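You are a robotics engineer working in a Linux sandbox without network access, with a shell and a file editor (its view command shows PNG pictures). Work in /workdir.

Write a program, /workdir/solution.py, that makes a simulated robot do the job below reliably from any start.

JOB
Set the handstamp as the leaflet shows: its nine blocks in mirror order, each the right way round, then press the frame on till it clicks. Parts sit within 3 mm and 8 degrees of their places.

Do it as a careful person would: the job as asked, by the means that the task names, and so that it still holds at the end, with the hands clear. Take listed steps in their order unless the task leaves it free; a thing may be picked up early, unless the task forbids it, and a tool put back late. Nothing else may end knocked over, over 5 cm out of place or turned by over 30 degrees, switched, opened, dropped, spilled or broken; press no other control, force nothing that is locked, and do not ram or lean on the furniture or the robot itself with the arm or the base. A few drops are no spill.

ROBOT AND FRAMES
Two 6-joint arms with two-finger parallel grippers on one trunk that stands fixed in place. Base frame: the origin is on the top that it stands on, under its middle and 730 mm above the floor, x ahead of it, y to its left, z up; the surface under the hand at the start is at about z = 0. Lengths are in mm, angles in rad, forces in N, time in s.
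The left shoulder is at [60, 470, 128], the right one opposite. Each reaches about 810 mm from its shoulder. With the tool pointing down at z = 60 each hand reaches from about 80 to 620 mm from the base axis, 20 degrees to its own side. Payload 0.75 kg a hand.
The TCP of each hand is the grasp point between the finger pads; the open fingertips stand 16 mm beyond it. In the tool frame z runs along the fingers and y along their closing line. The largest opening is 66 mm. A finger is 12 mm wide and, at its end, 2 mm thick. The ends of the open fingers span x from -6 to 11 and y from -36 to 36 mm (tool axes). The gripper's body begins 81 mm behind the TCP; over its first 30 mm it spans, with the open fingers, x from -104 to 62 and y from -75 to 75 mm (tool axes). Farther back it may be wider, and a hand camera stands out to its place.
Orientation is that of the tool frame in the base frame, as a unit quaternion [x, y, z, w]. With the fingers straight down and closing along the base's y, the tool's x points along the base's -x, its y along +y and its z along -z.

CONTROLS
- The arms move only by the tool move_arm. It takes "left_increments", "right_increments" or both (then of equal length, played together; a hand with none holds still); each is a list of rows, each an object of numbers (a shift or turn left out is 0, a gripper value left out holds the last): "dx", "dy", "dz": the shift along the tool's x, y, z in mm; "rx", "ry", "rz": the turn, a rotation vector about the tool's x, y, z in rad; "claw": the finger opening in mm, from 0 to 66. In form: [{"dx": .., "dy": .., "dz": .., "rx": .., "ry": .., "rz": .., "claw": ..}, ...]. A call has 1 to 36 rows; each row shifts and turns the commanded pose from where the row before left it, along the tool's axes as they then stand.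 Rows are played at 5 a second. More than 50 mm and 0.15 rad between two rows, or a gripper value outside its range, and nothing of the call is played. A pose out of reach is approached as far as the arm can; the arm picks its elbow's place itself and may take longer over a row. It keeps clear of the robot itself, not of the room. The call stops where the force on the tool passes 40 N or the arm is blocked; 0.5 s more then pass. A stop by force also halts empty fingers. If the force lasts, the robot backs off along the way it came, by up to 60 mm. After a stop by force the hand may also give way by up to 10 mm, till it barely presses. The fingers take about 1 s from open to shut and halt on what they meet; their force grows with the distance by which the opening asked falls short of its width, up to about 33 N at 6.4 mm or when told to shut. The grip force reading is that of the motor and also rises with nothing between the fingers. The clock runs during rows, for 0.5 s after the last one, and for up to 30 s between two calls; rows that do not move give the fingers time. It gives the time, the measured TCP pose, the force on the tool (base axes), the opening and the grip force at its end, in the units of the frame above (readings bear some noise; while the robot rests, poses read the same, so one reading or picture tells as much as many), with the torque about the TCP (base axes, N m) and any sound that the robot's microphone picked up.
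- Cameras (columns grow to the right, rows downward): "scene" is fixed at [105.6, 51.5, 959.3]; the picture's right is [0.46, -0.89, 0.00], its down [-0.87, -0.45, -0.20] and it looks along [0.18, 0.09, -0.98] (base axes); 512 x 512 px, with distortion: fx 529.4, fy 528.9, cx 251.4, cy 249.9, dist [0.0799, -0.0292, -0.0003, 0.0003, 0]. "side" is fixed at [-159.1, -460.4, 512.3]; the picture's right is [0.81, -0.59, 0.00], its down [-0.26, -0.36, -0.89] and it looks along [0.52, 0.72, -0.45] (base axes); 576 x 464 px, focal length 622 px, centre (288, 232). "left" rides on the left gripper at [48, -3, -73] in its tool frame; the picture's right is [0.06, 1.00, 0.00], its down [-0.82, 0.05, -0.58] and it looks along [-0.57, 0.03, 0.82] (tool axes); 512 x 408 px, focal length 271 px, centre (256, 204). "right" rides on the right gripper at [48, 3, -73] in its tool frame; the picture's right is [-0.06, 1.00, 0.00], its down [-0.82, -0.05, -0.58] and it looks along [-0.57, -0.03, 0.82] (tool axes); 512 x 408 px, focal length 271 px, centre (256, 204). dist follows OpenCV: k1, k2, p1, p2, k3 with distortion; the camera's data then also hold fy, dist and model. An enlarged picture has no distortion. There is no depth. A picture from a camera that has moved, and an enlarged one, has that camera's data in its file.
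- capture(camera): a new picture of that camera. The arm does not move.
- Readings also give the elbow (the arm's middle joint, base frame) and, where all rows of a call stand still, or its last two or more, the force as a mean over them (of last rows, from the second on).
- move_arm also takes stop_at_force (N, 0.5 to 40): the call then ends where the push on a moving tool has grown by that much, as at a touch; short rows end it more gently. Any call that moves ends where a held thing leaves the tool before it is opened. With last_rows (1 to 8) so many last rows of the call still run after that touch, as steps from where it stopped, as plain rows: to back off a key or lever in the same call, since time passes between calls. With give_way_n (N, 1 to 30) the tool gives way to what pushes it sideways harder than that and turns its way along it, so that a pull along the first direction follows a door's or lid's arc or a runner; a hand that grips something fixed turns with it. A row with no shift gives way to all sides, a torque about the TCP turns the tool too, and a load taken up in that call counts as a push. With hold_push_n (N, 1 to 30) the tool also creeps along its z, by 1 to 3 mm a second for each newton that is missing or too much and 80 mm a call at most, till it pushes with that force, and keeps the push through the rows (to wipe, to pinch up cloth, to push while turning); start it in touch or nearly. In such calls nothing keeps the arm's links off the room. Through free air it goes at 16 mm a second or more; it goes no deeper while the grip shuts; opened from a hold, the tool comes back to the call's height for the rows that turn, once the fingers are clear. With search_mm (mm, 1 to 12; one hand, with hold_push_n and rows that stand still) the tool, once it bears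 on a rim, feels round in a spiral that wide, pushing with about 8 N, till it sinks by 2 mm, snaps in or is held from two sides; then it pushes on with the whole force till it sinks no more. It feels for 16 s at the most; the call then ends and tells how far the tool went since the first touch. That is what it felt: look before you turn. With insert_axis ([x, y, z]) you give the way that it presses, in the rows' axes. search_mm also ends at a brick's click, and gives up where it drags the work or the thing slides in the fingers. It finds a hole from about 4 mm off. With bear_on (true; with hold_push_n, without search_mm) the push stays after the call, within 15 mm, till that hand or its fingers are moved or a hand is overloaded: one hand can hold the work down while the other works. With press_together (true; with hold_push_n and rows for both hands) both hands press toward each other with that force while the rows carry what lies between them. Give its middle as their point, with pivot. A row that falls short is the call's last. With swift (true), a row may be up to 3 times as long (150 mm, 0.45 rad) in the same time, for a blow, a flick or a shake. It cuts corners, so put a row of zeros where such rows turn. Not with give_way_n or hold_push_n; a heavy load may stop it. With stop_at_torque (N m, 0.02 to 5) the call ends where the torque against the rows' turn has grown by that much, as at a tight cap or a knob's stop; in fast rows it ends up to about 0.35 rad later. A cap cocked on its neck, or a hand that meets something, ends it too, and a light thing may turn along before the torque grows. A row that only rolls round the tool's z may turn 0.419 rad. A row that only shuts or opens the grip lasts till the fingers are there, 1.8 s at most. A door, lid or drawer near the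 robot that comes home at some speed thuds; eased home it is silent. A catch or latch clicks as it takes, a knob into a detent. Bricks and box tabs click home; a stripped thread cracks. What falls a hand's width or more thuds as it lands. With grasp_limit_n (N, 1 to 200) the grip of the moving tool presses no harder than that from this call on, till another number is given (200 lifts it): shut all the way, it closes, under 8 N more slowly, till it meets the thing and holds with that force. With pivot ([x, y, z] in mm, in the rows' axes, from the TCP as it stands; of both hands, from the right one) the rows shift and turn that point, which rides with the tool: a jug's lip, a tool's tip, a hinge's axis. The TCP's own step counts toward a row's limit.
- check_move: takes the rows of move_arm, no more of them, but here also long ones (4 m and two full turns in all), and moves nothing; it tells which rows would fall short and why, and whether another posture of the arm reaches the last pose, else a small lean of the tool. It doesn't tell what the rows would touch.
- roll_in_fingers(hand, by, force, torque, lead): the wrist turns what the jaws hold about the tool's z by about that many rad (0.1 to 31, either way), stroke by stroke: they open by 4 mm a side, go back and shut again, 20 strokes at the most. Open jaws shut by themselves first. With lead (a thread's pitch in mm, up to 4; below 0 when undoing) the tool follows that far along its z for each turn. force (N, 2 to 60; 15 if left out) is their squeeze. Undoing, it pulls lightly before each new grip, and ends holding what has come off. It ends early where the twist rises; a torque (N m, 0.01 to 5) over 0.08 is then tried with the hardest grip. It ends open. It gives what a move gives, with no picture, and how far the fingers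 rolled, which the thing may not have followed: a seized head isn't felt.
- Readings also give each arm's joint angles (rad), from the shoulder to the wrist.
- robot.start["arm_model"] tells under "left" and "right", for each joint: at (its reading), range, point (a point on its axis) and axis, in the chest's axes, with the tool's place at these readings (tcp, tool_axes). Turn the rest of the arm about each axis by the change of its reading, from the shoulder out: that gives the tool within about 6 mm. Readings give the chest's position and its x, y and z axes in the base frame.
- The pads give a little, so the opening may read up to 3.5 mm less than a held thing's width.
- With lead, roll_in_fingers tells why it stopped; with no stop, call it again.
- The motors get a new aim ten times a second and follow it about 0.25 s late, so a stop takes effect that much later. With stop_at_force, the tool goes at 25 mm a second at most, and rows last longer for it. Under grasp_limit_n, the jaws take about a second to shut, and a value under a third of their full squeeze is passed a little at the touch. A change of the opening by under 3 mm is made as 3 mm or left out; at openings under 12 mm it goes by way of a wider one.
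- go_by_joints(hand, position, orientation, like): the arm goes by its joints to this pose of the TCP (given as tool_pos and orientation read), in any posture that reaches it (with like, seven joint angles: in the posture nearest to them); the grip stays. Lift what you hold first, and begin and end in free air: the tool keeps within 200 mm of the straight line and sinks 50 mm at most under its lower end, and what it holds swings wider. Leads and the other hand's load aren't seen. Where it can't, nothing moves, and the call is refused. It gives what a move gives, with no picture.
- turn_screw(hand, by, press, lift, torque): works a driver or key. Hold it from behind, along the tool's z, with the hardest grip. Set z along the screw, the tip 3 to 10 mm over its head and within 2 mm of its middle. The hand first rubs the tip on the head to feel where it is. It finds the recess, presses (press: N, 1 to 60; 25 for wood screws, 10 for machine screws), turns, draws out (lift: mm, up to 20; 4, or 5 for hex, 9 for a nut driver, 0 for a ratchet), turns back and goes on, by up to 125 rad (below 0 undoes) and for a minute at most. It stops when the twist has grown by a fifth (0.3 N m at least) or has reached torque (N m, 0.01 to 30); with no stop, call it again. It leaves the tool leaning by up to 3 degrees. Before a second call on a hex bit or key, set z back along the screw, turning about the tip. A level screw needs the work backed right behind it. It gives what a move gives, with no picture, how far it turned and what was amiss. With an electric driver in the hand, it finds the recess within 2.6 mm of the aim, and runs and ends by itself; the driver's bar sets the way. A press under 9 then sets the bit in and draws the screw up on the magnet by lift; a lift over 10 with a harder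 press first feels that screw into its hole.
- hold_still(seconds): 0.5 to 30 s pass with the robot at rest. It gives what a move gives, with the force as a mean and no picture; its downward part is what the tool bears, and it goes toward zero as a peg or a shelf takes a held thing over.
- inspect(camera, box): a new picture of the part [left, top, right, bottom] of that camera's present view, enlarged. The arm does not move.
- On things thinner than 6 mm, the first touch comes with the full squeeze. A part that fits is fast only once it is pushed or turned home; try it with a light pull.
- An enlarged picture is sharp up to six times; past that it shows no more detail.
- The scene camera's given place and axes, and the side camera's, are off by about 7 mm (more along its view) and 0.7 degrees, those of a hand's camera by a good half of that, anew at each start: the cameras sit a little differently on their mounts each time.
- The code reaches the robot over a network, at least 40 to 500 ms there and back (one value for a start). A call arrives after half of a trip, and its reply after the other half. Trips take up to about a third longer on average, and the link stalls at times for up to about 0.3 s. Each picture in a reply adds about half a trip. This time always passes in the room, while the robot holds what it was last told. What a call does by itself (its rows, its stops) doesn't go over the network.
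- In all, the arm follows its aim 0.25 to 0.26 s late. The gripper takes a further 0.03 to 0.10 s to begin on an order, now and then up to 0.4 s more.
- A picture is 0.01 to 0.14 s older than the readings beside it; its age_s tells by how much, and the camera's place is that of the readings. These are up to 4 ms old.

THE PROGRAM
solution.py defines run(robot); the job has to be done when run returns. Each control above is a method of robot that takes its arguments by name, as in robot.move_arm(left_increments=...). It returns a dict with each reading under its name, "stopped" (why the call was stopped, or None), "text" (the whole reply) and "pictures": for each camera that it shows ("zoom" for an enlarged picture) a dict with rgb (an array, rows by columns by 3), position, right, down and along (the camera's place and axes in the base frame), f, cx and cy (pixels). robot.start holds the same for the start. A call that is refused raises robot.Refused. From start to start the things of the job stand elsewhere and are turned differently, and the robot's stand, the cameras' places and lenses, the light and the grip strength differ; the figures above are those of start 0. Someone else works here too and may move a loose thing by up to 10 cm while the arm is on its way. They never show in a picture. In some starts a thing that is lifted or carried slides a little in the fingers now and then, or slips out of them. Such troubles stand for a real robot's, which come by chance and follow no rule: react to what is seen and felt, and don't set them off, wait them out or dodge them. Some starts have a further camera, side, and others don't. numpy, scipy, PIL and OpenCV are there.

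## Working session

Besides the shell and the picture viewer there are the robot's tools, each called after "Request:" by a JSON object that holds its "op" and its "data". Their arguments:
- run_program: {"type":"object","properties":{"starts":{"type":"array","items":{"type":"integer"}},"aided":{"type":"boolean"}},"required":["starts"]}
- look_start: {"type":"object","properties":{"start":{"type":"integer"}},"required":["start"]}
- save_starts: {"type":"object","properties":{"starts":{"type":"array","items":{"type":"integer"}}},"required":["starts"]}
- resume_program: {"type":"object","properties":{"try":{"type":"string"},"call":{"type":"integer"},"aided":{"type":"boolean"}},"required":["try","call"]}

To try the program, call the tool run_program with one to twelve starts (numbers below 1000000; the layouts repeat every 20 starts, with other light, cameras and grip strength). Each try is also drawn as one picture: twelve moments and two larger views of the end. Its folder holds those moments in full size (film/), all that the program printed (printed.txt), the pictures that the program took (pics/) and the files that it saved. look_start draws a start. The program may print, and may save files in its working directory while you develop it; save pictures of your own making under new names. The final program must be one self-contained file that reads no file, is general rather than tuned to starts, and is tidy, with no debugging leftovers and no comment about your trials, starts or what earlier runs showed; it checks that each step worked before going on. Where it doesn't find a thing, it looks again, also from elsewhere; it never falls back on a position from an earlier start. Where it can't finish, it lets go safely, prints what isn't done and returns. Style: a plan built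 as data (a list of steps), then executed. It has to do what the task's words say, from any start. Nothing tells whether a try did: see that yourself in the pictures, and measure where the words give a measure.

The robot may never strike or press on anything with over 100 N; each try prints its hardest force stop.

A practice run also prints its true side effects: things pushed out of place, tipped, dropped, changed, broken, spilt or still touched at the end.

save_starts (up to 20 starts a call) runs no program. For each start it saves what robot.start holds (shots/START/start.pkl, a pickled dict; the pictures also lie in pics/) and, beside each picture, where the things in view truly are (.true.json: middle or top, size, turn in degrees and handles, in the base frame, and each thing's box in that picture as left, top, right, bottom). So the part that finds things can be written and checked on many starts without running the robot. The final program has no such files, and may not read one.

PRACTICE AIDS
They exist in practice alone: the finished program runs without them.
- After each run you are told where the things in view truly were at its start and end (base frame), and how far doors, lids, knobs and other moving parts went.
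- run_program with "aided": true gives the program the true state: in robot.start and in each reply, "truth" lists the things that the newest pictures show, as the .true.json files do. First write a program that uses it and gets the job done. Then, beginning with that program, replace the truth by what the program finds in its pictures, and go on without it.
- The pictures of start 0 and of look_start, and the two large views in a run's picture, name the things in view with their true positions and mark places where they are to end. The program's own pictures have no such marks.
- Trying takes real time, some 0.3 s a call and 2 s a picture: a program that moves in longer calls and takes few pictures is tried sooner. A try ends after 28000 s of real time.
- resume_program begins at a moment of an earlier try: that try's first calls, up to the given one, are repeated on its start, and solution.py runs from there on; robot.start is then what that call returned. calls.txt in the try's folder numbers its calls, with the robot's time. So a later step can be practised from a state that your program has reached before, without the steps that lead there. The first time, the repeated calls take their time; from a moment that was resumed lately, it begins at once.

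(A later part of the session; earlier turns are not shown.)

```bash
cd /workdir && cat src/e_find.py src/f_job.py
```

```text
# ---------------------------------------------------------------- finding the parts


def turned(xy, yaw):
    return xy @ rot((0, 0, yaw))[:2, :2]


def inside(xy, half):
    return (abs(xy[..., 0]) < half[0]) & (abs(xy[..., 1]) < half[1])


def likeliest(shot, image, plane, halves, marked, unmarked, count):
    """The level poses at which the image is highest on a marked shape, compared to an unmarked one."""
    step = 2.0
    xs, ys = span(halves[0], step), span(halves[1], step)
    flat, seen = shot.flatten(plane, xs, ys, image)
    flat[~seen] = np.median(flat)
    xy, yaws = grid(span(110, step), span(110, step)).reshape(111, 111, 2), np.arange(60) * np.pi / 60
    best, best_yaw = np.full(flat.shape, -np.inf), np.zeros(flat.shape)
    for yaw in yaws:
        def mean(shape):
            mask = shape(turned(xy, yaw)).astype(np.float32)
            return cv2.filter2D(flat, -1, mask / mask.sum(), borderType=cv2.BORDER_REPLICATE)

        score = mean(marked) - np.max([mean(shape) for shape in unmarked], 0)
        best_yaw[score > best] = yaw
        best = np.maximum(best, score)
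    poses = []
    for _ in range(count):
        i, j = np.unravel_index(best.argmax(), best.shape)
        poses.append(plane @ shift(xs[i], ys[j]) @ spin(best_yaw[i, j]))
        best[max(i - 15, 0):i + 16, max(j - 15, 0):j + 16] = -np.inf
    return poses


def beside(half, near, far):
    """The two strips along the long sides of a bar, and the two patches beyond its ends."""
    middle, width = (near + far) / 2, (far - near) / 2
    strips = [lambda p, s=s: inside(p - (0, s * (half[1] + middle)), (half[0], width)) for s in (1, -1)]
    return strips, lambda p: inside(abs(p) - (half[0] + middle, 0), (width, half[1]))


def holder_candidates(shot):
    grey = np.log(shot.image[..., 2] + 12) - np.log(shot.image[..., 0] + 12) + 0.5 * np.log(shot.image[..., 2] + 12)
    strips, ends = beside(HOLDER, 3, 12)
    return likeliest(shot, grey, shift(280, 0, HOLDER_Z), (260, 360), lambda p: inside(p, HOLDER),
                     [lambda p: strips[0](p) | ends(p), lambda p: strips[1](p) | ends(p)], 4)


def frame_candidates(shot, plane, halves):
    dark = -np.log(shot.image[..., 0].clip(max=np.percentile(shot.image[..., 0], 45)) + 12)
    strips, ends = beside(FRAME, 2, 9)
    return likeliest(shot, dark, plane, halves, lambda p: inside(p, FRAME) & ~inside(p, WINDOW),
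                     [lambda p, s=s: s(p) | ends(p) | inside(p, np.subtract(WINDOW, 3)) for s in strips], 4)


def standardised(rows):
    return unit(rows - rows.mean(-1, keepdims=True)).astype(np.float32)


class GlyphReader:
    """Finds upright blocks in a picture by the red glyphs on their pale tops."""

    STEP = 0.5

    def __init__(self):
        self.patch = grid(span(9, self.STEP), span(9, self.STEP))
        self.patch = self.patch[np.linalg.norm(self.patch, axis=1) < 9]
        self.kinds = [(glyph, yaw) for glyph in GLYPHS for yaw in np.arange(72) * np.pi / 36]
        self.templates = standardised(np.array([
            (0.5 + (STROKE - stroke_distance(glyph, turned(self.patch, yaw))) / 0.8).clip(0, 1)
            for glyph, yaw in self.kinds]))

    def read(self, shot, plane, halves):
        """Each glyph's best (score, block pose) within so many mm of a pose at the height of the soles."""
        plane = plane @ shift(z=GLYPH_TOP - 0.4)
        xs, ys = span(halves[0], self.STEP), span(halves[1], self.STEP)
        log = np.log(shot.image + 12)
        red = np.minimum(redness(shot.image), 2 * (log[..., 0] - log[..., 1])).clip(0)
        flat, seen = shot.flatten(plane, xs, ys, red)
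        blobs = cv2.GaussianBlur((flat - np.median(flat[seen]) - 0.2).clip(0) * seen, (0, 0), 4 / self.STEP)
        peaks = np.argwhere((blobs == cv2.dilate(blobs, np.ones((25, 25)))) & (blobs > 0.012))
        shifts, found = grid(span(3.5, 0.5), span(3.5, 0.5)), {}
        for i, j in peaks[np.argsort(-blobs[tuple(peaks.T)])[:30]]:
            places = (xs[i], ys[j]) + shifts
            pixels = shot.pixel(apply(plane, np.pad(places[:, None] + self.patch, ((0, 0), (0, 0), (0, 1)))))
            if not shot.shows(pixels[len(shifts) // 2]).all():
                continue
            scores = standardised(shot.read(pixels, red)) @ self.templates.T
            place, kind = np.unravel_index(scores.argmax(), scores.shape)
            glyph, yaw = self.kinds[kind]
            if scores.max() > found.get(glyph, (0.6,))[0]:
                found[glyph] = (scores.max(), plane @ shift(*places[place], 0.4 - GLYPH_TOP) @ spin(yaw))
        return found
# ---------------------------------------------------------------- the job

ROW = "83274TNIM"
TRAVEL_Z = 135.0
BOARD = (360.0, 120.0)
BOARD_ON_HOLDER = shift(0, 60, BOARD_Z - HOLDER_Z)
PAD_X = 3.0


def levelled(T):
    return pose(T[:3, 3]) @ spin(yaw_of(T))


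def at_height(T, z):
    return shift(z=z - T[2, 3]) @ T


def pinch(x, height, yaw=0.0):
    """The tool's pose on a part, with the fingertips at this place of it."""
    return shift(x, 0, height) @ spin(yaw) @ DOWNWARD @ shift(-PAD_X, 0, -TIP_Z)


def aim(tool, part, relative):
    """The reading at which the tool will stand so on a level part that it sees from its present pose.

    The tool truly leans against its reading, so the part seems to lean; the way to it is turned back by that.
    """
    wanted = part @ relative
    lean = rot(np.cross(part[:3, 2], UP))
    return pose(tool[:3, 3] + lean @ (wanted[:3, 3] - tool[:3, 3]), wanted[:3, :3])


def around(T, half, low=0.0, high=0.0):
    return apply(T, grid((-half[0], half[0]), (-half[1], half[1]), (low, high)))


class Job:
    def __init__(self, robot):
        self.link = Link(robot)
        self.arms = [Arm(self.link, side) for side in ("left", "right")]
        self.scene = Camera(robot, "scene")
        self.reader = GlyphReader()
        self.holder, self.frame, self.blocks, self.filled = None, None, {}, set()
        self.holder_for, self.working = {}, None

    # ------------------------------------------------------------ getting about

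    def home(self, arm):
        return pose(arm.chain.shoulder + (240, 0, 110)) @ DOWNWARD

    def take_turn(self, arm):
        """Parks the arm that worked last, unless it is this one."""
        if self.working not in (None, arm):
            self.lift(self.working)
            self.working.move(self.home(self.working))
        self.working = arm

    def lift(self, arm):
        if arm.tool[2, 3] < TRAVEL_Z - 10:
            arm.move(at_height(arm.tool, TRAVEL_Z), pace=15)

    def travel(self, arm, goal, claw=None):
        """Goes to the place above the goal, over the top of everything."""
        self.take_turn(arm)
        self.lift(arm)
        arm.move(at_height(goal, TRAVEL_Z), claw)

    def ready(self):
        """Parks both arms and has each camera find its own fingers."""
        for arm in self.arms:
            arm.anchor()
            arm.move(self.home(arm), claw=36)
            for nudge in ((0, 0, -40), (-50, 0, -40), (0, 60, -60), (40, -40, -60)):
                if arm.find_fingers():
                    break
                arm.move(shift(*nudge) @ self.home(arm))
            else:
                raise Setback(f"the {arm.side} camera does not show its fingers clearly")

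    # ------------------------------------------------------------ looking

    def find_holder(self):
        whole = self.scene.take()
        model = holder_model()
        for guess in holder_candidates(whole):
            shot = self.scene.take(around(guess, (105, 35)))
            fits = []
            for way in (guess, guess @ spin(np.pi)):
                rough, score = sweep(shot, model, way, grid(span(8, 1), span(5, 1), (-20, 0, 20)), span(0.04, 0.02))
                fits.append(fit([shot], model, rough, (4, 4, 15, 0.01, 0.01, 0.04), (2, 1.2, 0.8)))
            best = max(fits, key=lambda f: f.found + 0.01 * f.pose[0, 1])
            if best.found > 0.4:
                self.holder = at_height(levelled(best.pose), HOLDER_Z)
                return
        raise Setback("the holder is not found")

    def sight_holder(self, arm):
        """Looks at the holder from across it, where both ends show, and then turns to look along it."""
        model, holder = holder_model(self.filled), self.holder
        shifts, yaws = grid(span(40, 2), span(40, 2), (-10, 0, 10)), span(0.24, 0.04)
        for yaw, roll in ((np.pi / 2, 0.001), (np.pi / 4, 0.003), (0, 0.05)):
            places = (at_height(holder @ pinch(x, 0, yaw), TRAVEL_Z) for x in sorted(span(90, 15), key=abs))
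            self.travel(arm, next(T for T in places if arm.chain.posture(T) is not None), claw=66)
            shot = arm.look()
            rough, _ = sweep(shot, model, holder, shifts, yaws, arm.fingers_in(shot), blur=1.2, most=160)
            seen = fit([shot], model, rough, (6, 6, 10, roll, 0.08, 0.06), (4, 3, 2, 1, 0.6), arm.fingers_in(shot))
            if seen.found < 0.4:
                raise Setback("the hand's camera does not find the holder")
            holder = arm.true_up(seen.pose, self.holder)
            shifts, yaws = grid(span(6, 1), span(6, 1), span(3, 3)), span(0.03, 0.03)
        self.holder_for[arm] = holder

    def true_arms(self):
        for arm in self.arms[::-1]:
            self.sight_holder(arm)

    @property
    def board(self):
        return self.holder @ BOARD_ON_HOLDER

    def survey(self):
        """Finds the loose blocks and the frame with the scene camera."""
        self.take_turn(None)
        found = {}
        for x, y in grid(span(296, 148), (-65, 65)):
            tile = self.board @ shift(x, y)
            shot = self.scene.take(around(tile, (84, 76), 0, GLYPH_TOP))
            for glyph, (score, T) in self.reader.read(shot, tile, (84, 76)).items():
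                if score > found.get(glyph, (0,))[0] and not inside(apply(inv(self.holder), T[:3, 3]), HOLDER):
                    found[glyph] = (score, T)
        self.blocks = {glyph: T for glyph, (_, T) in found.items()}
        self.frame = self.find_frame()

    def find_frame(self):
        model = frame_model()
        for guess in frame_candidates(self.scene.take(), self.board @ shift(z=FRAME[2]), np.subtract(BOARD, 10)):
            guess = at_height(guess, BOARD_Z)
            shot = self.scene.take(around(guess, (105, 35)))
            rough, _ = sweep(shot, model, guess, grid(span(12, 1), span(6, 1), [0]), span(0.06, 0.02))
            seen = fit([shot], model, rough, (4, 4, 3, 0.005, 0.005, 0.04), (2, 1.2, 0.8))
            if seen.found > 0.4:
                return levelled(seen.pose)
        return None

    def sight_block(self, arm, glyph, guess, reach):
        """The pose of this block, if the hand's camera shows it within reach of the guess."""
        shot = arm.look(around(guess, (reach + 12,) * 2, 0, GLYPH_TOP))
        found = self.reader.read(shot, guess, (reach + 5,) * 2)
        if glyph not in found:
            raise Setback(f"block {glyph} is not where it was")
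        rough = found[glyph][1]
        if glyph in SAME_BOTH_WAYS and rough[:3, 0] @ guess[:3, 0] < 0:
            rough = rough @ spin(np.pi)
        seen = fit([shot], block_model(glyph, PALE), rough, (5, 5, 10, 0.04, 0.04, 0.1), (2, 1.4, 0.9, 0.5),
                   arm.fingers_in(shot))
        if seen.red < 0.6:
            raise Setback(f"block {glyph} is not seen clearly")
        return seen.pose, arm.tool_in(shot)

    def block_in_hand(self, arm, shot, glyph, held, cue, reaches):
        tool = arm.tool_in(shot)
        seen = fit([shot], block_model(glyph, cue), tool @ held, (2, 1, 2, 0.03, 0.1, 0.03), reaches,
                   arm.fingers_in(shot))
        if seen.red < 0.6:
            raise Setback(f"block {glyph} is not held as it should be")
        return inv(tool) @ seen.pose

    # ------------------------------------------------------------ planning

    def reaches(self, arm, tool):
        return all(arm.chain.posture(T) is not None for T in (tool, at_height(tool, TRAVEL_Z)))

    def pocket(self, holder, glyph):
        return holder @ shift(POCKET_X[ROW.index(glyph)])

    def plan_block(self, glyph):
        """The arm and the grip for a block, and whether they take it straight to its pocket."""
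        block, options = self.blocks[glyph], []
        for arm, yaw in itertools.product(self.arms, (0, np.pi)):
            grip = pinch(0, 12, yaw)
            if self.reaches(arm, block @ grip):
                place = self.pocket(self.holder, glyph) @ pinch(0, 12)
                direct = (yaw == 0 or glyph in SAME_BOTH_WAYS) and self.reaches(arm, place)
                options.append((1000 * (not direct) + norm(block[:3, 3] - arm.chain.shoulder), arm, grip, direct))
        if not options:
            raise Setback(f"block {glyph} is out of reach")
        return min(options, key=lambda option: option[0])[1:]

    def free_spot(self, arm, glyph, grip):
        """Where to stand a block so that it can be taken straight to its pocket."""
        others = [T[:3, 3] for other, T in self.blocks.items() if other != glyph]
        others += list(apply(self.holder, grid(span(95, 10), (-25, 25), [0])))
        if self.frame is not None:
            others += list(apply(self.frame, grid(span(85, 10), (-8, 8), [0])))
        spots = apply(self.board, grid(span(250, 10), span(100, 10), [0]))
        room = np.linalg.norm(spots[:, None, :2] - np.array(others)[:, :2], axis=-1).min(1)
        far = np.max([np.linalg.norm(spots - a.chain.shoulder, axis=1) for a in self.arms], 0)
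        setters = [a for a in self.arms if self.reaches(a, self.pocket(self.holder, glyph) @ pinch(0, 12))]
        for spot in spots[np.argsort(0.15 * far + 8 * (far - 560).clip(0) - room.clip(max=50))[:40]]:
            for yaw in (0, np.pi / 2, -np.pi / 2, np.pi):
                T = pose(spot) @ spin(yaw_of(self.holder) + yaw)
                if self.reaches(arm, T @ grip) and any(self.reaches(a, T @ pinch(0, 12)) for a in setters):
                    return T
        raise Setback(f"there is no room to hand block {glyph} over")

    # ------------------------------------------------------------ handling blocks

    def pick_block(self, arm, glyph, grip):
        """Takes the block and tells its pose in the tool's axes."""
        block = self.blocks[glyph]
        self.travel(arm, block @ grip, claw=26)
        block, tool = self.sight_block(arm, glyph, block, 30)
        arm.move(aim(tool, block, shift(z=30) @ grip), pace=15)
        block, tool = self.sight_block(arm, glyph, block, 8)
        for _ in range(5):
            arm.approach(aim(tool, block, shift(z=18) @ grip))
            block, tool = self.sight_block(arm, glyph, block, 8)
            off = (inv(block) @ tool @ inv(grip))[:3, 3]
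            if norm(off[:2]) < 1.5:
                break
        level = tool[2, 3] - off[2]
        arm.sink(arm.chain.forward(arm.aimed)[0][2, 3] - level)
        for _ in range(3):
            if arm.tool[2, 3] > level + 1.5:
                arm.sink(0.8 * (arm.tool[2, 3] - level))
        arm.grip(0, 20)
        if not 10 < arm.opening < 17:
            raise Setback(f"the fingers missed block {glyph}")
        arm.rise(25, learn=False)
        shot = arm.look(around(arm.tool @ inv(grip), (14, 16), 0, GLYPH_TOP))
        return self.block_in_hand(arm, shot, glyph, inv(grip), PALE, (3, 2, 1, 0.6, 0.4))

    def stand_block(self, arm, glyph, held, spot):
        self.travel(arm, spot @ inv(held))
        goal = spot @ shift(z=15) @ inv(held)
        arm.move(shift(z=10) @ goal, pace=15)
        arm.approach(goal)
        for _ in range(10):
            before = arm.tool[2, 3]
            arm.sink(4)
            if before - arm.tool[2, 3] < 1.5:
                break
        arm.grip(26)
        self.blocks[glyph] = at_height(levelled(arm.tool @ held), BOARD_Z)
        arm.rise(25, learn=False)

    def sight_pocket(self, arm, glyph, held, search=0.0):
        """Looks at the held block over its pocket; gives the block's pose in the tool, and the tool's."""
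        index = ROW.index(glyph)
        holder, model = self.holder_for[arm], holder_model(self.filled)
        pocket = self.pocket(holder, glyph)
        shot = arm.look(np.vstack([around(pocket @ shift(-14), (24, 21)),
                                   around(arm.tool @ held, (8, 10), 0, GLYPH_TOP)]))
        held = self.block_in_hand(arm, shot, glyph, held, ANY, (1.5, 0.8, 0.5, 0.4))
        screens = arm.fingers_in(shot) + placed(arm.tool_in(shot) @ held, BLOCK_SOLIDS, 0.7)
        rough = holder
        if search:
            rough, _ = sweep(shot, model, holder, grid(span(search, 0.7), span(search, 0.7), span(4, 2)), (0,), screens)
        seen = fit([shot], model, holder, (4, 4, 4, 0.01, 0.015, 0.03), (2, 1.2, 0.7, 0.5), screens, rough,
                   (POCKET_X[index], 0, 0))
        if seen.found < 0.4:
            raise Setback("the hand's camera does not find the pocket")
        self.holder_for[arm] = seen.pose
        return held, arm.tool_in(shot)

    def seat_block(self, arm, glyph, held):
        def over(height):
            return aim(tool, self.pocket(self.holder_for[arm], glyph), shift(z=height) @ inv(held))

        def offset():
            T = inv(self.pocket(self.holder_for[arm], glyph)) @ tool @ held
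            return np.r_[T[:3, 3], rotvec(T)]

        self.travel(arm, self.pocket(self.holder_for[arm], glyph) @ inv(held))
        held, tool = self.sight_pocket(arm, glyph, held, 6)
        arm.approach(over(22), 20)
        held, tool = self.sight_pocket(arm, glyph, held, 3)
        for attempt in range(16):
            arm.approach(over(2.5))
            held, tool = self.sight_pocket(arm, glyph, held)
            off = offset()
            worst = max(abs(off[0]) + 9.5 * abs(off[5]), abs(off[1]) + 6 * abs(off[5]))
            if worst > 0.35 + 0.03 * attempt:
                continue
            arm.sink(off[2] + POCKET[2] + 2)
            held, tool = self.sight_pocket(arm, glyph, held)
            if offset()[2] < -5:
                arm.grip(26)
                arm.rise(25, learn=False)
                self.filled.add(ROW.index(glyph))
                del self.blocks[glyph]
                return
            arm.rise(8, learn=False)
        raise Setback(f"block {glyph} does not go into its pocket")

    def set_block(self, glyph):
        for _ in range(3):
            arm, grip, direct = self.plan_block(glyph)
            spot = None if direct else self.free_spot(arm, glyph, grip)
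            held = self.pick_block(arm, glyph, grip)
            if direct:
                if held[0, 0] > 0:
                    held = held @ spin(np.pi)
                return self.seat_block(arm, glyph, held)
            self.stand_block(arm, glyph, held, spot)


PLAN = [("ready",), ("find_holder",), ("survey",), ("true_arms",),
        *(("set_block", glyph) for glyph in "MINT47238"), ("take_turn", None)]


def run(robot):
    job = Job(robot)
    for step, *arguments in PLAN:
        getattr(job, step)(*arguments)
```

```bash
cd /workdir && cat debug.py hooks.py dev.py build.py mont.py; ls runs; wc -l runs/013_start3/log.txt; tail -n 95 runs/013_start3/log.txt
```

```text
# ================================================================ DEBUG LAYER
import sys, pickle, traceback, time
np.set_printoptions(precision=2, suppress=True, linewidth=200)
LOG = open("log.txt", "w")
STATE = {"clock": 0, "call": 0, "truth": None, "n": 0, "fits": []}
def log(*a):
    print("%6.1f c%d" % (STATE["clock"], STATE["call"]), *a, file=LOG, flush=True)
def p6(T):
    return np.r_[T[:3, 3], np.degrees(rotvec(T))]
class Spy:
    def __init__(s, robot):
        s.r = robot; s.start = robot.start; s.Refused = robot.Refused
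        s.rec = open("replies.pkl", "wb"); pickle.dump(("start", {}, robot.start), s.rec)
    def __getattr__(s, name):
        def f(**kw):
            r = getattr(s.r, name)(**kw); STATE["call"] += 1
            STATE["clock"] = r.get("clock", STATE["clock"])
            if r.get("truth"): STATE["truth"] = r["truth"]
            if r.get("stopped"): log("STOPPED", name, r["stopped"])
            for k in r:
                if "sound" in k or "heard" in k: log("SOUND", k, r[k])
            pickle.dump((name, kw, r), s.rec); s.rec.flush()
            return r
        return f
_fit = fit
def fit(shots, model, guess, slack, reaches, screens=(), start=None, middle=None):
    F = _fit(shots, model, guess, slack, reaches, screens, start, middle)
    s = shots[-1]
    if not hasattr(s, "im"):
        s.im = s.image.astype(np.uint8)[..., ::-1].copy(); s.name = "f%04d.jpg" % STATE["call"]
    for u in edges_in_view(s, model, F.pose, screens)[1]:
        cv2.circle(s.im, tuple(int(v) for v in (u - .5) * 16), 10, (0, 255, 0), -1, cv2.LINE_AA, 4)
    cv2.imwrite(s.name, s.im)
    STATE["fits"].append("%s:%.2f/%.2f/%d" % (sys._getframe(1).f_code.co_name[-8:], F.found, F.red, F.count))
    return F
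def wrap_method(cls, name, after=None, before=None):
    inner = getattr(cls, name, None)
    if inner is None: return
    def f(self, *a, **k):
        short = [x.side if isinstance(x, Arm) else x for x in a if isinstance(x, (Arm, str, int, float))]
        if before: log(">", name, *short)
        try:
            r = inner(self, *a, **k)
        except Setback as e:
            if not getattr(e, "told", 0): log("SETBACK", name, e, " ".join(STATE["fits"])); STATE["fits"] = []; e.told = 1
            raise
        if after:
            log(" ", name, *short, after(self, r, *a), " ".join(STATE["fits"])); STATE["fits"] = []
        return r
    setattr(cls, name, f)
exec(HOOKS)
_run = run
def run(robot):
    t0 = time.time()
    try:
        _run(Spy(robot))
    except Exception:
        log(traceback.format_exc()); print(traceback.format_exc()[-150:])
    log("END real %.0f" % (time.time() - t0))
_ap,_si=Arm.approach,Arm.sink
for n in ("set_block", "pick_block", "stand_block", "seat_block"): wrap_method(Job, n, before=True)
wrap_method(Arm, "find_fingers", lambda s, r: (r, p6(inv(s.given_mount) @ s.mount)))
wrap_method(Job, "find_holder", lambda s, r: p6(s.holder))
wrap_method(Job, "sight_holder", lambda s, r, arm: p6(s.holder_for[arm]))
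wrap_method(Job, "survey", lambda s, r: ({g: p6(T)[[0, 1, 5]].round().tolist() for g, T in s.blocks.items()}, None if s.frame is None else p6(s.frame)))
wrap_method(Job, "sight_block", lambda s, r, *a: "%s tip %s" % (p6(r[0]), p6(inv(r[0]) @ r[1] @ inv(pinch(0, 0)))))
wrap_method(Job, "pick_block", lambda s, r, arm, g, grip: "held %s" % p6(grip @ r))
wrap_method(Job, "sight_pocket", lambda s, r, arm, g, *a: "off %s held %s H %s" % (p6(inv(s.pocket(s.holder_for[arm], g)) @ r[1] @ r[0]), p6(pinch(0, 12) @ r[0]), p6(spin(np.pi/2) @ s.pocket(s.holder_for[arm], g))))
wrap_method(Arm, "grip", lambda s, r, *a: (s.opening, s.reading("finger_force")))
wrap_method(Arm, "approach", lambda s, r, goal, *a: "miss %s" % (gap(goal, s.tool) * np.repeat([1, 57.3], 3)))
wrap_method(Arm, "sink", lambda s, r, *a: "%s F %s" % (s.tool[:3, 3], s.reading("ft_force")))
wrap_method(Arm, "true_up", lambda s, r, seen, known: "%s -> %s d %s" % (p6(inv(known) @ seen), p6(inv(known) @ r), np.degrees(s.given.zero - s.chain.zero)))
import glob,pickle,json,sys,os
for f in sorted(glob.glob('/workdir/src/*.py')): exec(compile(open(f).read(),f,'exec'))
from mont import mont
np.set_printoptions(precision=2,suppress=True,linewidth=200)
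def draw(shot,model,T,screens=(),im=None,col=(0,255,0),gain=1.0):
    im=np.clip(shot.image*gain,0,255).astype(np.uint8)[...,::-1].copy() if im is None else im
    for u in edges_in_view(shot,model,T,screens)[1]: cv2.circle(im,tuple(int(v) for v in (u-.5)*16),12,col,-1,cv2.LINE_AA,4)
    return im
def label(im,t,y=20): cv2.putText(im,t,(4,y),0,0.55,(0,255,255),1,cv2.LINE_AA); return im
def tool_of(r,side): return pose(r[side+'_tool_pos'],Rotation.from_quat(r[side+'_orientation']).as_matrix())
NAMES={'letter m block':'M','letter i block':'I','letter n block':'N','letter t block':'T','figure four block':'4','figure seven block':'7','figure two block':'2','figure three block':'3','figure eight block':'8','letter k block':'K','letter a block':'A','figure six block':'6'}
def replies(run):
    f=open(glob.glob(f'/workdir/runs/{run}*')[0]+'/replies.pkl','rb');out=[]
    try:
        while 1: out.append(pickle.load(f))
    except EOFError: return out
class Fake:
    def __init__(s,start): s.start=start
def joint_log(run,side,a,b):
    R=replies(run);L=Link(Fake(R[0][2]));arm=Arm(L,side);cmd=None
    for i,(n,kw,r) in enumerate(R[1:],1):
        if 'clock' in r: L.readings=r
        if n=='go_by_joints' and kw['hand']==side: cmd=pose(kw['position'],Rotation.from_quat(kw['orientation']).as_matrix())
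        if n=='move_arm' and side+'_increments' in kw:
            for w in kw[side+'_increments']: cmd=cmd@pose([w.get(k,0) for k in('dx','dy','dz')],rot([w.get(k,0) for k in('rx','ry','rz')]))
            if a<=i<=b:
                q=arm.joints;c=arm.given.inverse(cmd,q);print(i,r['clock'],len(kw[side+'_increments']),'q',(q*1000).round(1),'c-q',((c-q)*1000).round(1),np.array(r[side+'_tool_pos']))
import glob,sys
src="\n\n".join(open(f).read().strip("\n")+"\n" for f in sorted(glob.glob('/workdir/src/*.py')))
if 'final' not in sys.argv:
    hooks=open('/workdir/hooks.py').read()+"".join(open(f).read() for f in sys.argv[1:])
    src+="\nHOOKS = %r\n"%hooks+open('/workdir/debug.py').read()
compile(src,'solution.py','exec')
open('/workdir/solution.py','w').write(src)
import sys,cv2,numpy as np
def mont(files,out,cols=3,size=512):
    ims=[]
    for f in files:
        i=cv2.imread(f) if isinstance(f,str) else f
        s=size/max(i.shape[:2]); i=cv2.resize(i,None,fx=s,fy=s,interpolation=cv2.INTER_AREA if s<1 else cv2.INTER_CUBIC)
        ims.append(i)
    H=max(i.shape[0] for i in ims);W=max(i.shape[1] for i in ims)
    g=[]
    for i,f in zip(ims,files):
        c=np.zeros((H,W,3),np.uint8);c[:i.shape[0],:i.shape[1]]=i
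        if isinstance(f,str): cv2.putText(c,f.split('/')[-1][:-4],(2,12),0,0.45,(0,255,255),1)
        g.append(c)
    while len(g)%cols: g.append(np.zeros((H,W,3),np.uint8))
    cv2.imwrite(out,np.vstack([np.hstack(g[k:k+cols]) for k in range(0,len(g),cols)]))
if __name__=='__main__':
    mont(sys.argv[4:],sys.argv[1],int(sys.argv[2]),int(sys.argv[3]))
002_start1
003_start1
004_start1
005_start9
006_start2
007_start3
008_start3
009_start3
010_start3
011_start3
012_start3
012_start9
013_start3
259 runs/013_start3/log.txt
 519.1 c265   sight_pocket left 7 6 off [ 0.72  1.91 45.01 -0.56  0.01  0.01] held [ 0.11  0.12 -0.46  0.04 -0.09  0.18] H [-11.19 216.38  59.56  -0.31  -1.46  -0.3 ] _in_hand:0.99/1.00/118 t_pocket:0.87/0.00/253
 523.9 c267   approach 20 miss [-0.07  0.37 -2.34  0.29  0.08 -0.03] 
 523.9 c268   sight_pocket left 7 3 off [-1.5   0.27 20.21 -0.05  0.06 -0.11] held [ 0.06  0.12 -0.27  0.08 -0.2   0.22] H [-11.39 217.04  59.32  -0.35  -1.32  -0.2 ] _in_hand:1.00/1.00/119 t_pocket:0.87/0.00/214
 528.6 c270   approach miss [-0.25 -0.66  1.04 -0.15  0.07  0.04] 
 528.6 c271   sight_pocket left 7 off [-0.17  0.35  4.01  0.01  0.37  0.13] held [-0.19  0.11  0.25  0.24 -0.2   0.29] H [-11.91 217.42  59.4   -0.29  -1.78  -0.23] _in_hand:0.99/1.00/119 t_pocket:0.91/0.00/204
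 533.3 c273   approach miss [ 0.39 -0.28  0.78 -0.19  0.04  0.15] 
 533.3 c274   sight_pocket left 7 off [-0.61  1.11  3.47  0.02 -0.3  -0.03] held [-0.21  0.09  0.36  0.26 -0.27  0.24] H [-11.8  217.7   59.2   -0.32  -1.64  -0.18] _in_hand:1.00/1.00/120 t_pocket:0.88/0.00/201
 538.1 c276   approach miss [-0.15  0.05 -0.76 -0.14  0.2  -0.06] 
 538.1 c277   sight_pocket left 7 off [-0.52  0.8   1.6  -0.11 -0.11 -0.15] held [-0.24  0.08  0.43  0.23 -0.3   0.27] H [-11.93 217.43  59.32  -0.44  -1.62  -0.14] _in_hand:1.00/1.00/120 t_pocket:0.93/0.00/192
 542.8 c279   approach miss [-0.21  0.08 -0.19  0.26 -0.   -0.1 ] 
 542.8 c280   sight_pocket left 7 off [-0.78  0.74  2.46  0.21  0.3  -0.1 ] held [-0.27  0.1   0.46  0.32 -0.26  0.26] H [-11.77 217.39  59.42  -0.53  -1.57  -0.16] _in_hand:1.00/1.00/120 t_pocket:0.94/0.00/194
 547.4 c282   approach miss [-0.34 -0.18  0.85  0.08 -0.16 -0.08] 
 547.4 c283   sight_pocket left 7 off [-0.27  0.57  3.23  0.07  0.55 -0.1 ] held [-0.24  0.1   0.37  0.23 -0.27  0.23] H [-11.82 217.36  59.66  -0.53  -2.    -0.19] _in_hand:0.99/1.00/119 t_pocket:0.88/0.00/200
 552.1 c285   approach miss [-0.16 -0.31  0.34  0.14 -0.2  -0.08] 
 552.1 c286   sight_pocket left 7 off [-0.34  0.9   3.03  0.28  0.29 -0.13] held [-0.29  0.09  0.5   0.26 -0.36  0.22] H [-11.98 217.38  59.57  -0.62  -2.16  -0.17] _in_hand:1.00/1.00/121 t_pocket:0.92/0.00/210
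 556.8 c288   approach miss [-0.    0.15 -0.87 -0.28  0.02  0.11] 
 556.8 c289   sight_pocket left 7 off [-1.04  1.23  1.34  0.19  0.14  0.13] held [-0.36  0.12  0.12  0.24  0.34  0.36] H [-11.92 217.54  59.52  -0.74  -1.79  -0.18] _in_hand:0.96/1.00/116 t_pocket:0.91/0.00/191
 561.5 c291   approach miss [ 0.93  0.94 -0.76  0.08  0.03  0.17] 
 561.5 c292   sight_pocket left 7 off [-1.3   1.55  2.    0.11 -0.73 -0.04] held [-0.14  0.11  0.26  0.3  -0.41  0.26] H [-11.67 217.54  59.5   -0.83  -1.66  -0.12] _in_hand:1.00/1.00/120 t_pocket:0.92/0.00/194
 566.3 c294   approach miss [-0.23  0.01  1.02  0.05 -0.33 -0.17] 
 566.3 c295   sight_pocket left 7 off [-0.51  0.99  3.68  0.28  0.3  -0.11] held [-0.22  0.14  0.36  0.41 -0.28  0.27] H [-11.88 217.35  59.6   -0.66  -1.73  -0.22] _in_hand:1.00/1.00/120 t_pocket:0.89/0.00/203
 571.0 c297   approach miss [ 0.3  -0.36  0.63 -0.05  0.   -0.13] 
 571.0 c298   sight_pocket left 7 off [-0.43  1.09  3.29 -0.08 -0.08 -0.17] held [-0.21  0.15  0.35  0.47 -0.27  0.26] H [-11.64 217.35  59.26  -0.56  -1.65  -0.19] _in_hand:1.00/1.00/120 t_pocket:0.92/0.00/210
 575.7 c300   approach miss [-0.18 -0.17 -0.43 -0.13  0.16  0.3 ] 
 575.7 c301   sight_pocket left 7 off [-0.24  0.51  1.7  -0.1   0.31  0.26] held [-0.25  0.17  0.41  0.48 -0.25  0.26] H [-12.09 217.47  59.47  -0.61  -2.01  -0.2 ] _in_hand:1.00/1.00/120 t_pocket:0.96/0.00/215
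 578.6 c302   sink 11.703703000558988 [217.24   9.    78.42] F [-0.1, -0.5, 6.6] 
 578.6 c303   sight_pocket left 7 off [  1.69   0.25 -10.13  -0.37  -2.39  -0.3 ] held [ 1.82  0.21 -1.21  0.13 -2.99 -0.29] H [-12.12 217.55  59.41  -0.65  -2.12  -0.16] _in_hand:0.91/1.00/104 t_pocket:0.91/0.00/203
 580.9 c304   grip 26 (25.9, 0.1) 
 583.5 c305 > set_block 2
 583.5 c305 > pick_block left 2
 589.6 c308   sight_block left 2 30 [274.82 264.89  12.77  -0.69  -0.24 -67.43] tip [ 12.66   9.85 110.4    0.84  -0.2    1.83] ht_block:0.97/0.95/197
 593.1 c310   sight_block left 2 8 [275.56 266.79  11.73  -0.99  -0.41 -67.21] tip [ 1.58 -1.39 44.92  0.11 -0.04 -0.35] ht_block:0.99/1.00/200
 597.8 c312   approach miss [ 0.2   0.29  1.04 -0.16 -0.04  0.06] 
 597.8 c313   sight_block left 2 8 [275.93 266.93  11.71  -0.98  -0.46 -67.1 ] tip [-0.59  0.73 31.14 -0.05 -0.11 -0.06] ht_block:0.99/1.00/200
 601.3 c314   sink 18.062886475813414 [277.91 265.1   40.33] F [0.9, -0.6, 1.7] 
 603.5 c315   grip 0 20 (13.9, 16.8) 
 606.1 c317   pick_block left 2 held [ 0.23  0.01  0.55  0.15 -0.16  0.21] _in_hand:0.97/1.00/132
 606.1 c317 > seat_block left 2
 613.0 c320   sight_pocket left 2 6 off [-0.4   1.78 46.23 -0.14 -0.67  0.23] held [ 0.48  0.12 -0.06  0.36  0.02  0.44] H [-26.09 216.54  59.84  -0.51  -1.14  -0.26] _in_hand:1.00/1.00/135 t_pocket:0.94/0.00/252
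 617.8 c322   approach 20 miss [ 1.11 -0.34 -0.15  0.15 -0.18 -0.1 ] 
 617.8 c323   sight_pocket left 2 3 off [-0.25  1.83 21.93  0.04  0.71 -0.27] held [ 0.51  0.09 -0.12  0.33  0.03  0.37] H [-26.7  217.    59.81  -0.42  -1.58  -0.18] _in_hand:1.00/1.00/135 t_pocket:0.89/0.00/201
 622.5 c325   approach miss [-0.18  0.17 -1.06 -0.28 -0.15  0.04] 
 622.5 c326   sight_pocket left 2 off [-1.09  0.86  2.47  0.1  -0.47  0.08] held [ 0.33  0.06  0.33  0.29 -0.11  0.54] H [-27.04 217.41  59.22  -0.33  -1.45  -0.09] _in_hand:0.99/1.00/136 t_pocket:0.95/0.00/175
 627.3 c328   approach miss [-0.28 -0.38 -0.06  0.12 -0.07 -0.05] 
 627.3 c329   sight_pocket left 2 off [-0.3   0.6   2.04 -0.02  0.8  -0.36] held [0.29 0.03 0.31 0.23 0.   0.24] H [-27.2  217.32  59.43  -0.27  -1.96  -0.15] _in_hand:0.99/0.99/134 t_pocket:0.94/0.00/189
 636.0 c333   approach miss [-0.68  0.88 -1.19  0.2   0.06  0.2 ] 
 636.0 c334   sight_pocket left 2 off [-2.01  0.17  1.15  0.19  1.21  0.34] held [-0.03  0.1  -0.05  0.43  1.33  0.48] H [-27.06 217.16  59.19  -0.34  -1.59  -0.11] _in_hand:0.96/1.00/130 t_pocket:0.92/0.00/159
 640.7 c336   approach miss [-0.23  0.67 -1.76 -0.03  0.38 -0.01] 
 640.7 c337   sight_pocket left 2 off [-1.83 -0.01  0.88 -0.85  0.86 -0.06] held [-0.62 -0.12  0.19 -0.03  2.42  0.54] H [-26.92 217.68  59.37  -0.33  -1.37  -0.07] _in_hand:0.96/1.00/141 t_pocket:0.96/0.00/173
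 645.4 c339   approach miss [ 0.1   0.59  0.57  0.22 -0.07 -0.12] 
 645.4 c340   sight_pocket left 2 off [-1.87  1.65  3.23  1.21  2.08  0.63] held [-1.47  0.33  0.31  1.02  4.29  1.29] H [-26.95 217.45  59.34  -0.45  -1.28  -0.06] _in_hand:0.90/0.99/133 t_pocket:0.94/0.00/180
 650.1 c342   approach miss [-0.93  0.03 -0.09  0.04 -0.04  0.03] 
 650.1 c343   sight_pocket left 2 off [-1.29 -0.26  1.89 -0.21  2.48 -0.08] held [-2.24  0.24 -0.11  0.74  6.66  1.23] H [-26.88 217.49  59.46  -0.48  -1.28  -0.04] _in_hand:0.89/0.99/134 t_pocket:0.94/0.00/173
 654.8 c345   approach miss [-0.   -0.08  0.73  0.03  0.    0.14] 
 654.8 c346   sight_pocket left 2 off [-2.61  0.39  4.02 -0.18  4.3   0.02] held [-4.5   0.11  0.9   0.5  11.04  1.23] H [-26.94 217.71  59.37  -0.51  -1.11   0.  ] _in_hand:0.80/0.92/126 t_pocket:0.90/0.00/169
 659.5 c348   approach miss [ 0.87  0.58  0.58  0.06 -0.22 -0.03] 
 659.5 c349   sight_pocket left 2 off [-1.81  0.06  2.22 -2.87  3.32 -0.61] held [-5.58 -1.17  0.38 -2.46 14.43  1.  ] H [-27.02 217.97  59.26  -0.33  -0.91   0.05] _in_hand:0.77/0.78/127 t_pocket:0.92/0.00/173
 664.1 c351   approach miss [-0.39  0.85 -0.67  0.13 -0.04  0.05] 
 664.1 c352   sight_pocket left 2 off [-1.7  -0.04  2.02 -0.23  0.75  0.17] held [-5.97 -1.19  0.81 -2.48 15.05  1.14] H [-27.26 218.34  59.28  -0.09  -0.86   0.07] _in_hand:0.77/0.81/127 t_pocket:0.92/0.00/177
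 668.9 c354   approach miss [-0.26 -0.18 -0.13  0.02  0.18  0.13] 
 668.9 c355   sight_pocket left 2 off [-0.34 -0.1   3.02 -2.55 -0.51 -0.55] held [-6.42 -2.19  1.84 -4.8  14.7   0.88] H [-27.67 218.21  59.3    0.11  -0.67   0.16] _in_hand:0.79/0.83/130 t_pocket:0.70/0.00/149
 672.0 c356   sink 13.015759878016116 [218.72  24.19  87.67] F [-0.9, 4.7, 17.3] 
 672.0 c357   sight_pocket left 2 off [ 0.27 -0.2   1.82 -2.71  1.96 -0.91] held [-7.43 -2.57  3.22 -5.61 18.28  0.59] H [-27.68 218.57  58.96   0.02  -0.56   0.15] _in_hand:0.75/0.81/123 t_pocket:0.69/0.00/147
 682.6 c362   approach miss [ 0.01  0.27 -0.67 -0.23  0.04 -0.11] 
 682.6 c363   sight_pocket left 2 off [-4.2  -0.24  2.56 -1.29  1.5  -0.36] held [-8.79 -3.15  4.86 -6.98 19.88  0.46] H [-26.03 218.76  59.1   -0.08  -0.6    0.13] _in_hand:0.69/0.71/115 t_pocket:0.93/0.00/162
 687.3 c365   approach miss [ 3.57  2.78  1.47  0.23 -0.46  0.18] 
 687.3 c366   sight_pocket left 2 off [-3.45  4.96  3.74  1.82  1.35  1.42] held [-9.05 -2.61  4.56 -5.55 21.23  1.49] H [-26.02 219.01  58.87  -0.18  -0.38   0.12] _in_hand:0.65/0.83/115 t_pocket:0.89/0.00/189
 696.1 c370   approach miss [ 2.23  2.31  1.2   0.02 -0.15  0.18] 
 696.1 c371   sight_pocket left 2 off [-2.96  3.57  3.12  0.85  0.02  1.5 ] held [-8.94 -2.33  4.38 -4.65 21.16  2.77] H [-25.63 219.28  59.27  -0.18  -0.43   0.16] _in_hand:0.72/0.80/126 t_pocket:0.93/0.00/200
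 700.8 c373   approach miss [ 3.08  1.85  0.64  0.15 -0.33  0.01] 
 700.8 c374   sight_pocket left 2 off [-2.8   3.96  2.95  0.07 -0.13  0.18] held [-8.81 -2.39  4.63 -4.77 20.52  3.07] H [-25.03 219.08  59.15  -0.09  -0.74   0.17] _in_hand:0.66/0.76/114 t_pocket:0.95/0.00/202
 705.6 c376   approach miss [ 1.4   1.19 -0.11  0.22 -0.04  0.29] 
 705.6 c377   sight_pocket left 2 off [-0.1   2.52  2.32  0.05 -1.83 -0.14] held [-7.98 -2.39  4.25 -4.88 18.57  2.9 ] H [-25.55 219.16  58.94  -0.13  -0.54   0.2 ] _in_hand:0.65/0.75/111 t_pocket:0.70/0.00/161
 714.4 c381   approach miss [ 0.29 -0.27  0.12  0.15 -0.06 -0.15] 
 714.4 c382   sight_pocket left 2 off [-0.15  1.62  2.37 -0.12  0.35 -0.49] held [-7.89 -2.52  4.08 -5.1  18.82  2.51] H [-25.56 218.84  59.    -0.04  -0.43   0.16] _in_hand:0.65/0.76/112 t_pocket:0.72/0.00/163
 714.4 c382 SETBACK seat_block block 2 does not go into its pocket 
 714.4 c382 Traceback (most recent call last):
  File "solution.py", line 1213, in run
    _run(Spy(robot))
    ~~~~^^^^^^^^^^^^
  File "solution.py", line 1154, in run
    getattr(job, step)(*arguments)
    ~~~~~~~~~~~~~~~~~~^^^^^^^^^^^^
  File "solution.py", line 1200, in f
    r = inner(self, *a, **k)
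  File "solution.py", line 1143, in set_block
    return self.seat_block(arm, glyph, held)
           ~~~~~~~~~~~~~~~^^^^^^^^^^^^^^^^^^
  File "solution.py", line 1200, in f
    r = inner(self, *a, **k)
  File "solution.py", line 1133, in seat_block
    raise Setback(f"block {glyph} does not go into its pocket")
<run_path>.Setback: block 2 does not go into its pocket

 714.4 c382 END real 597
```

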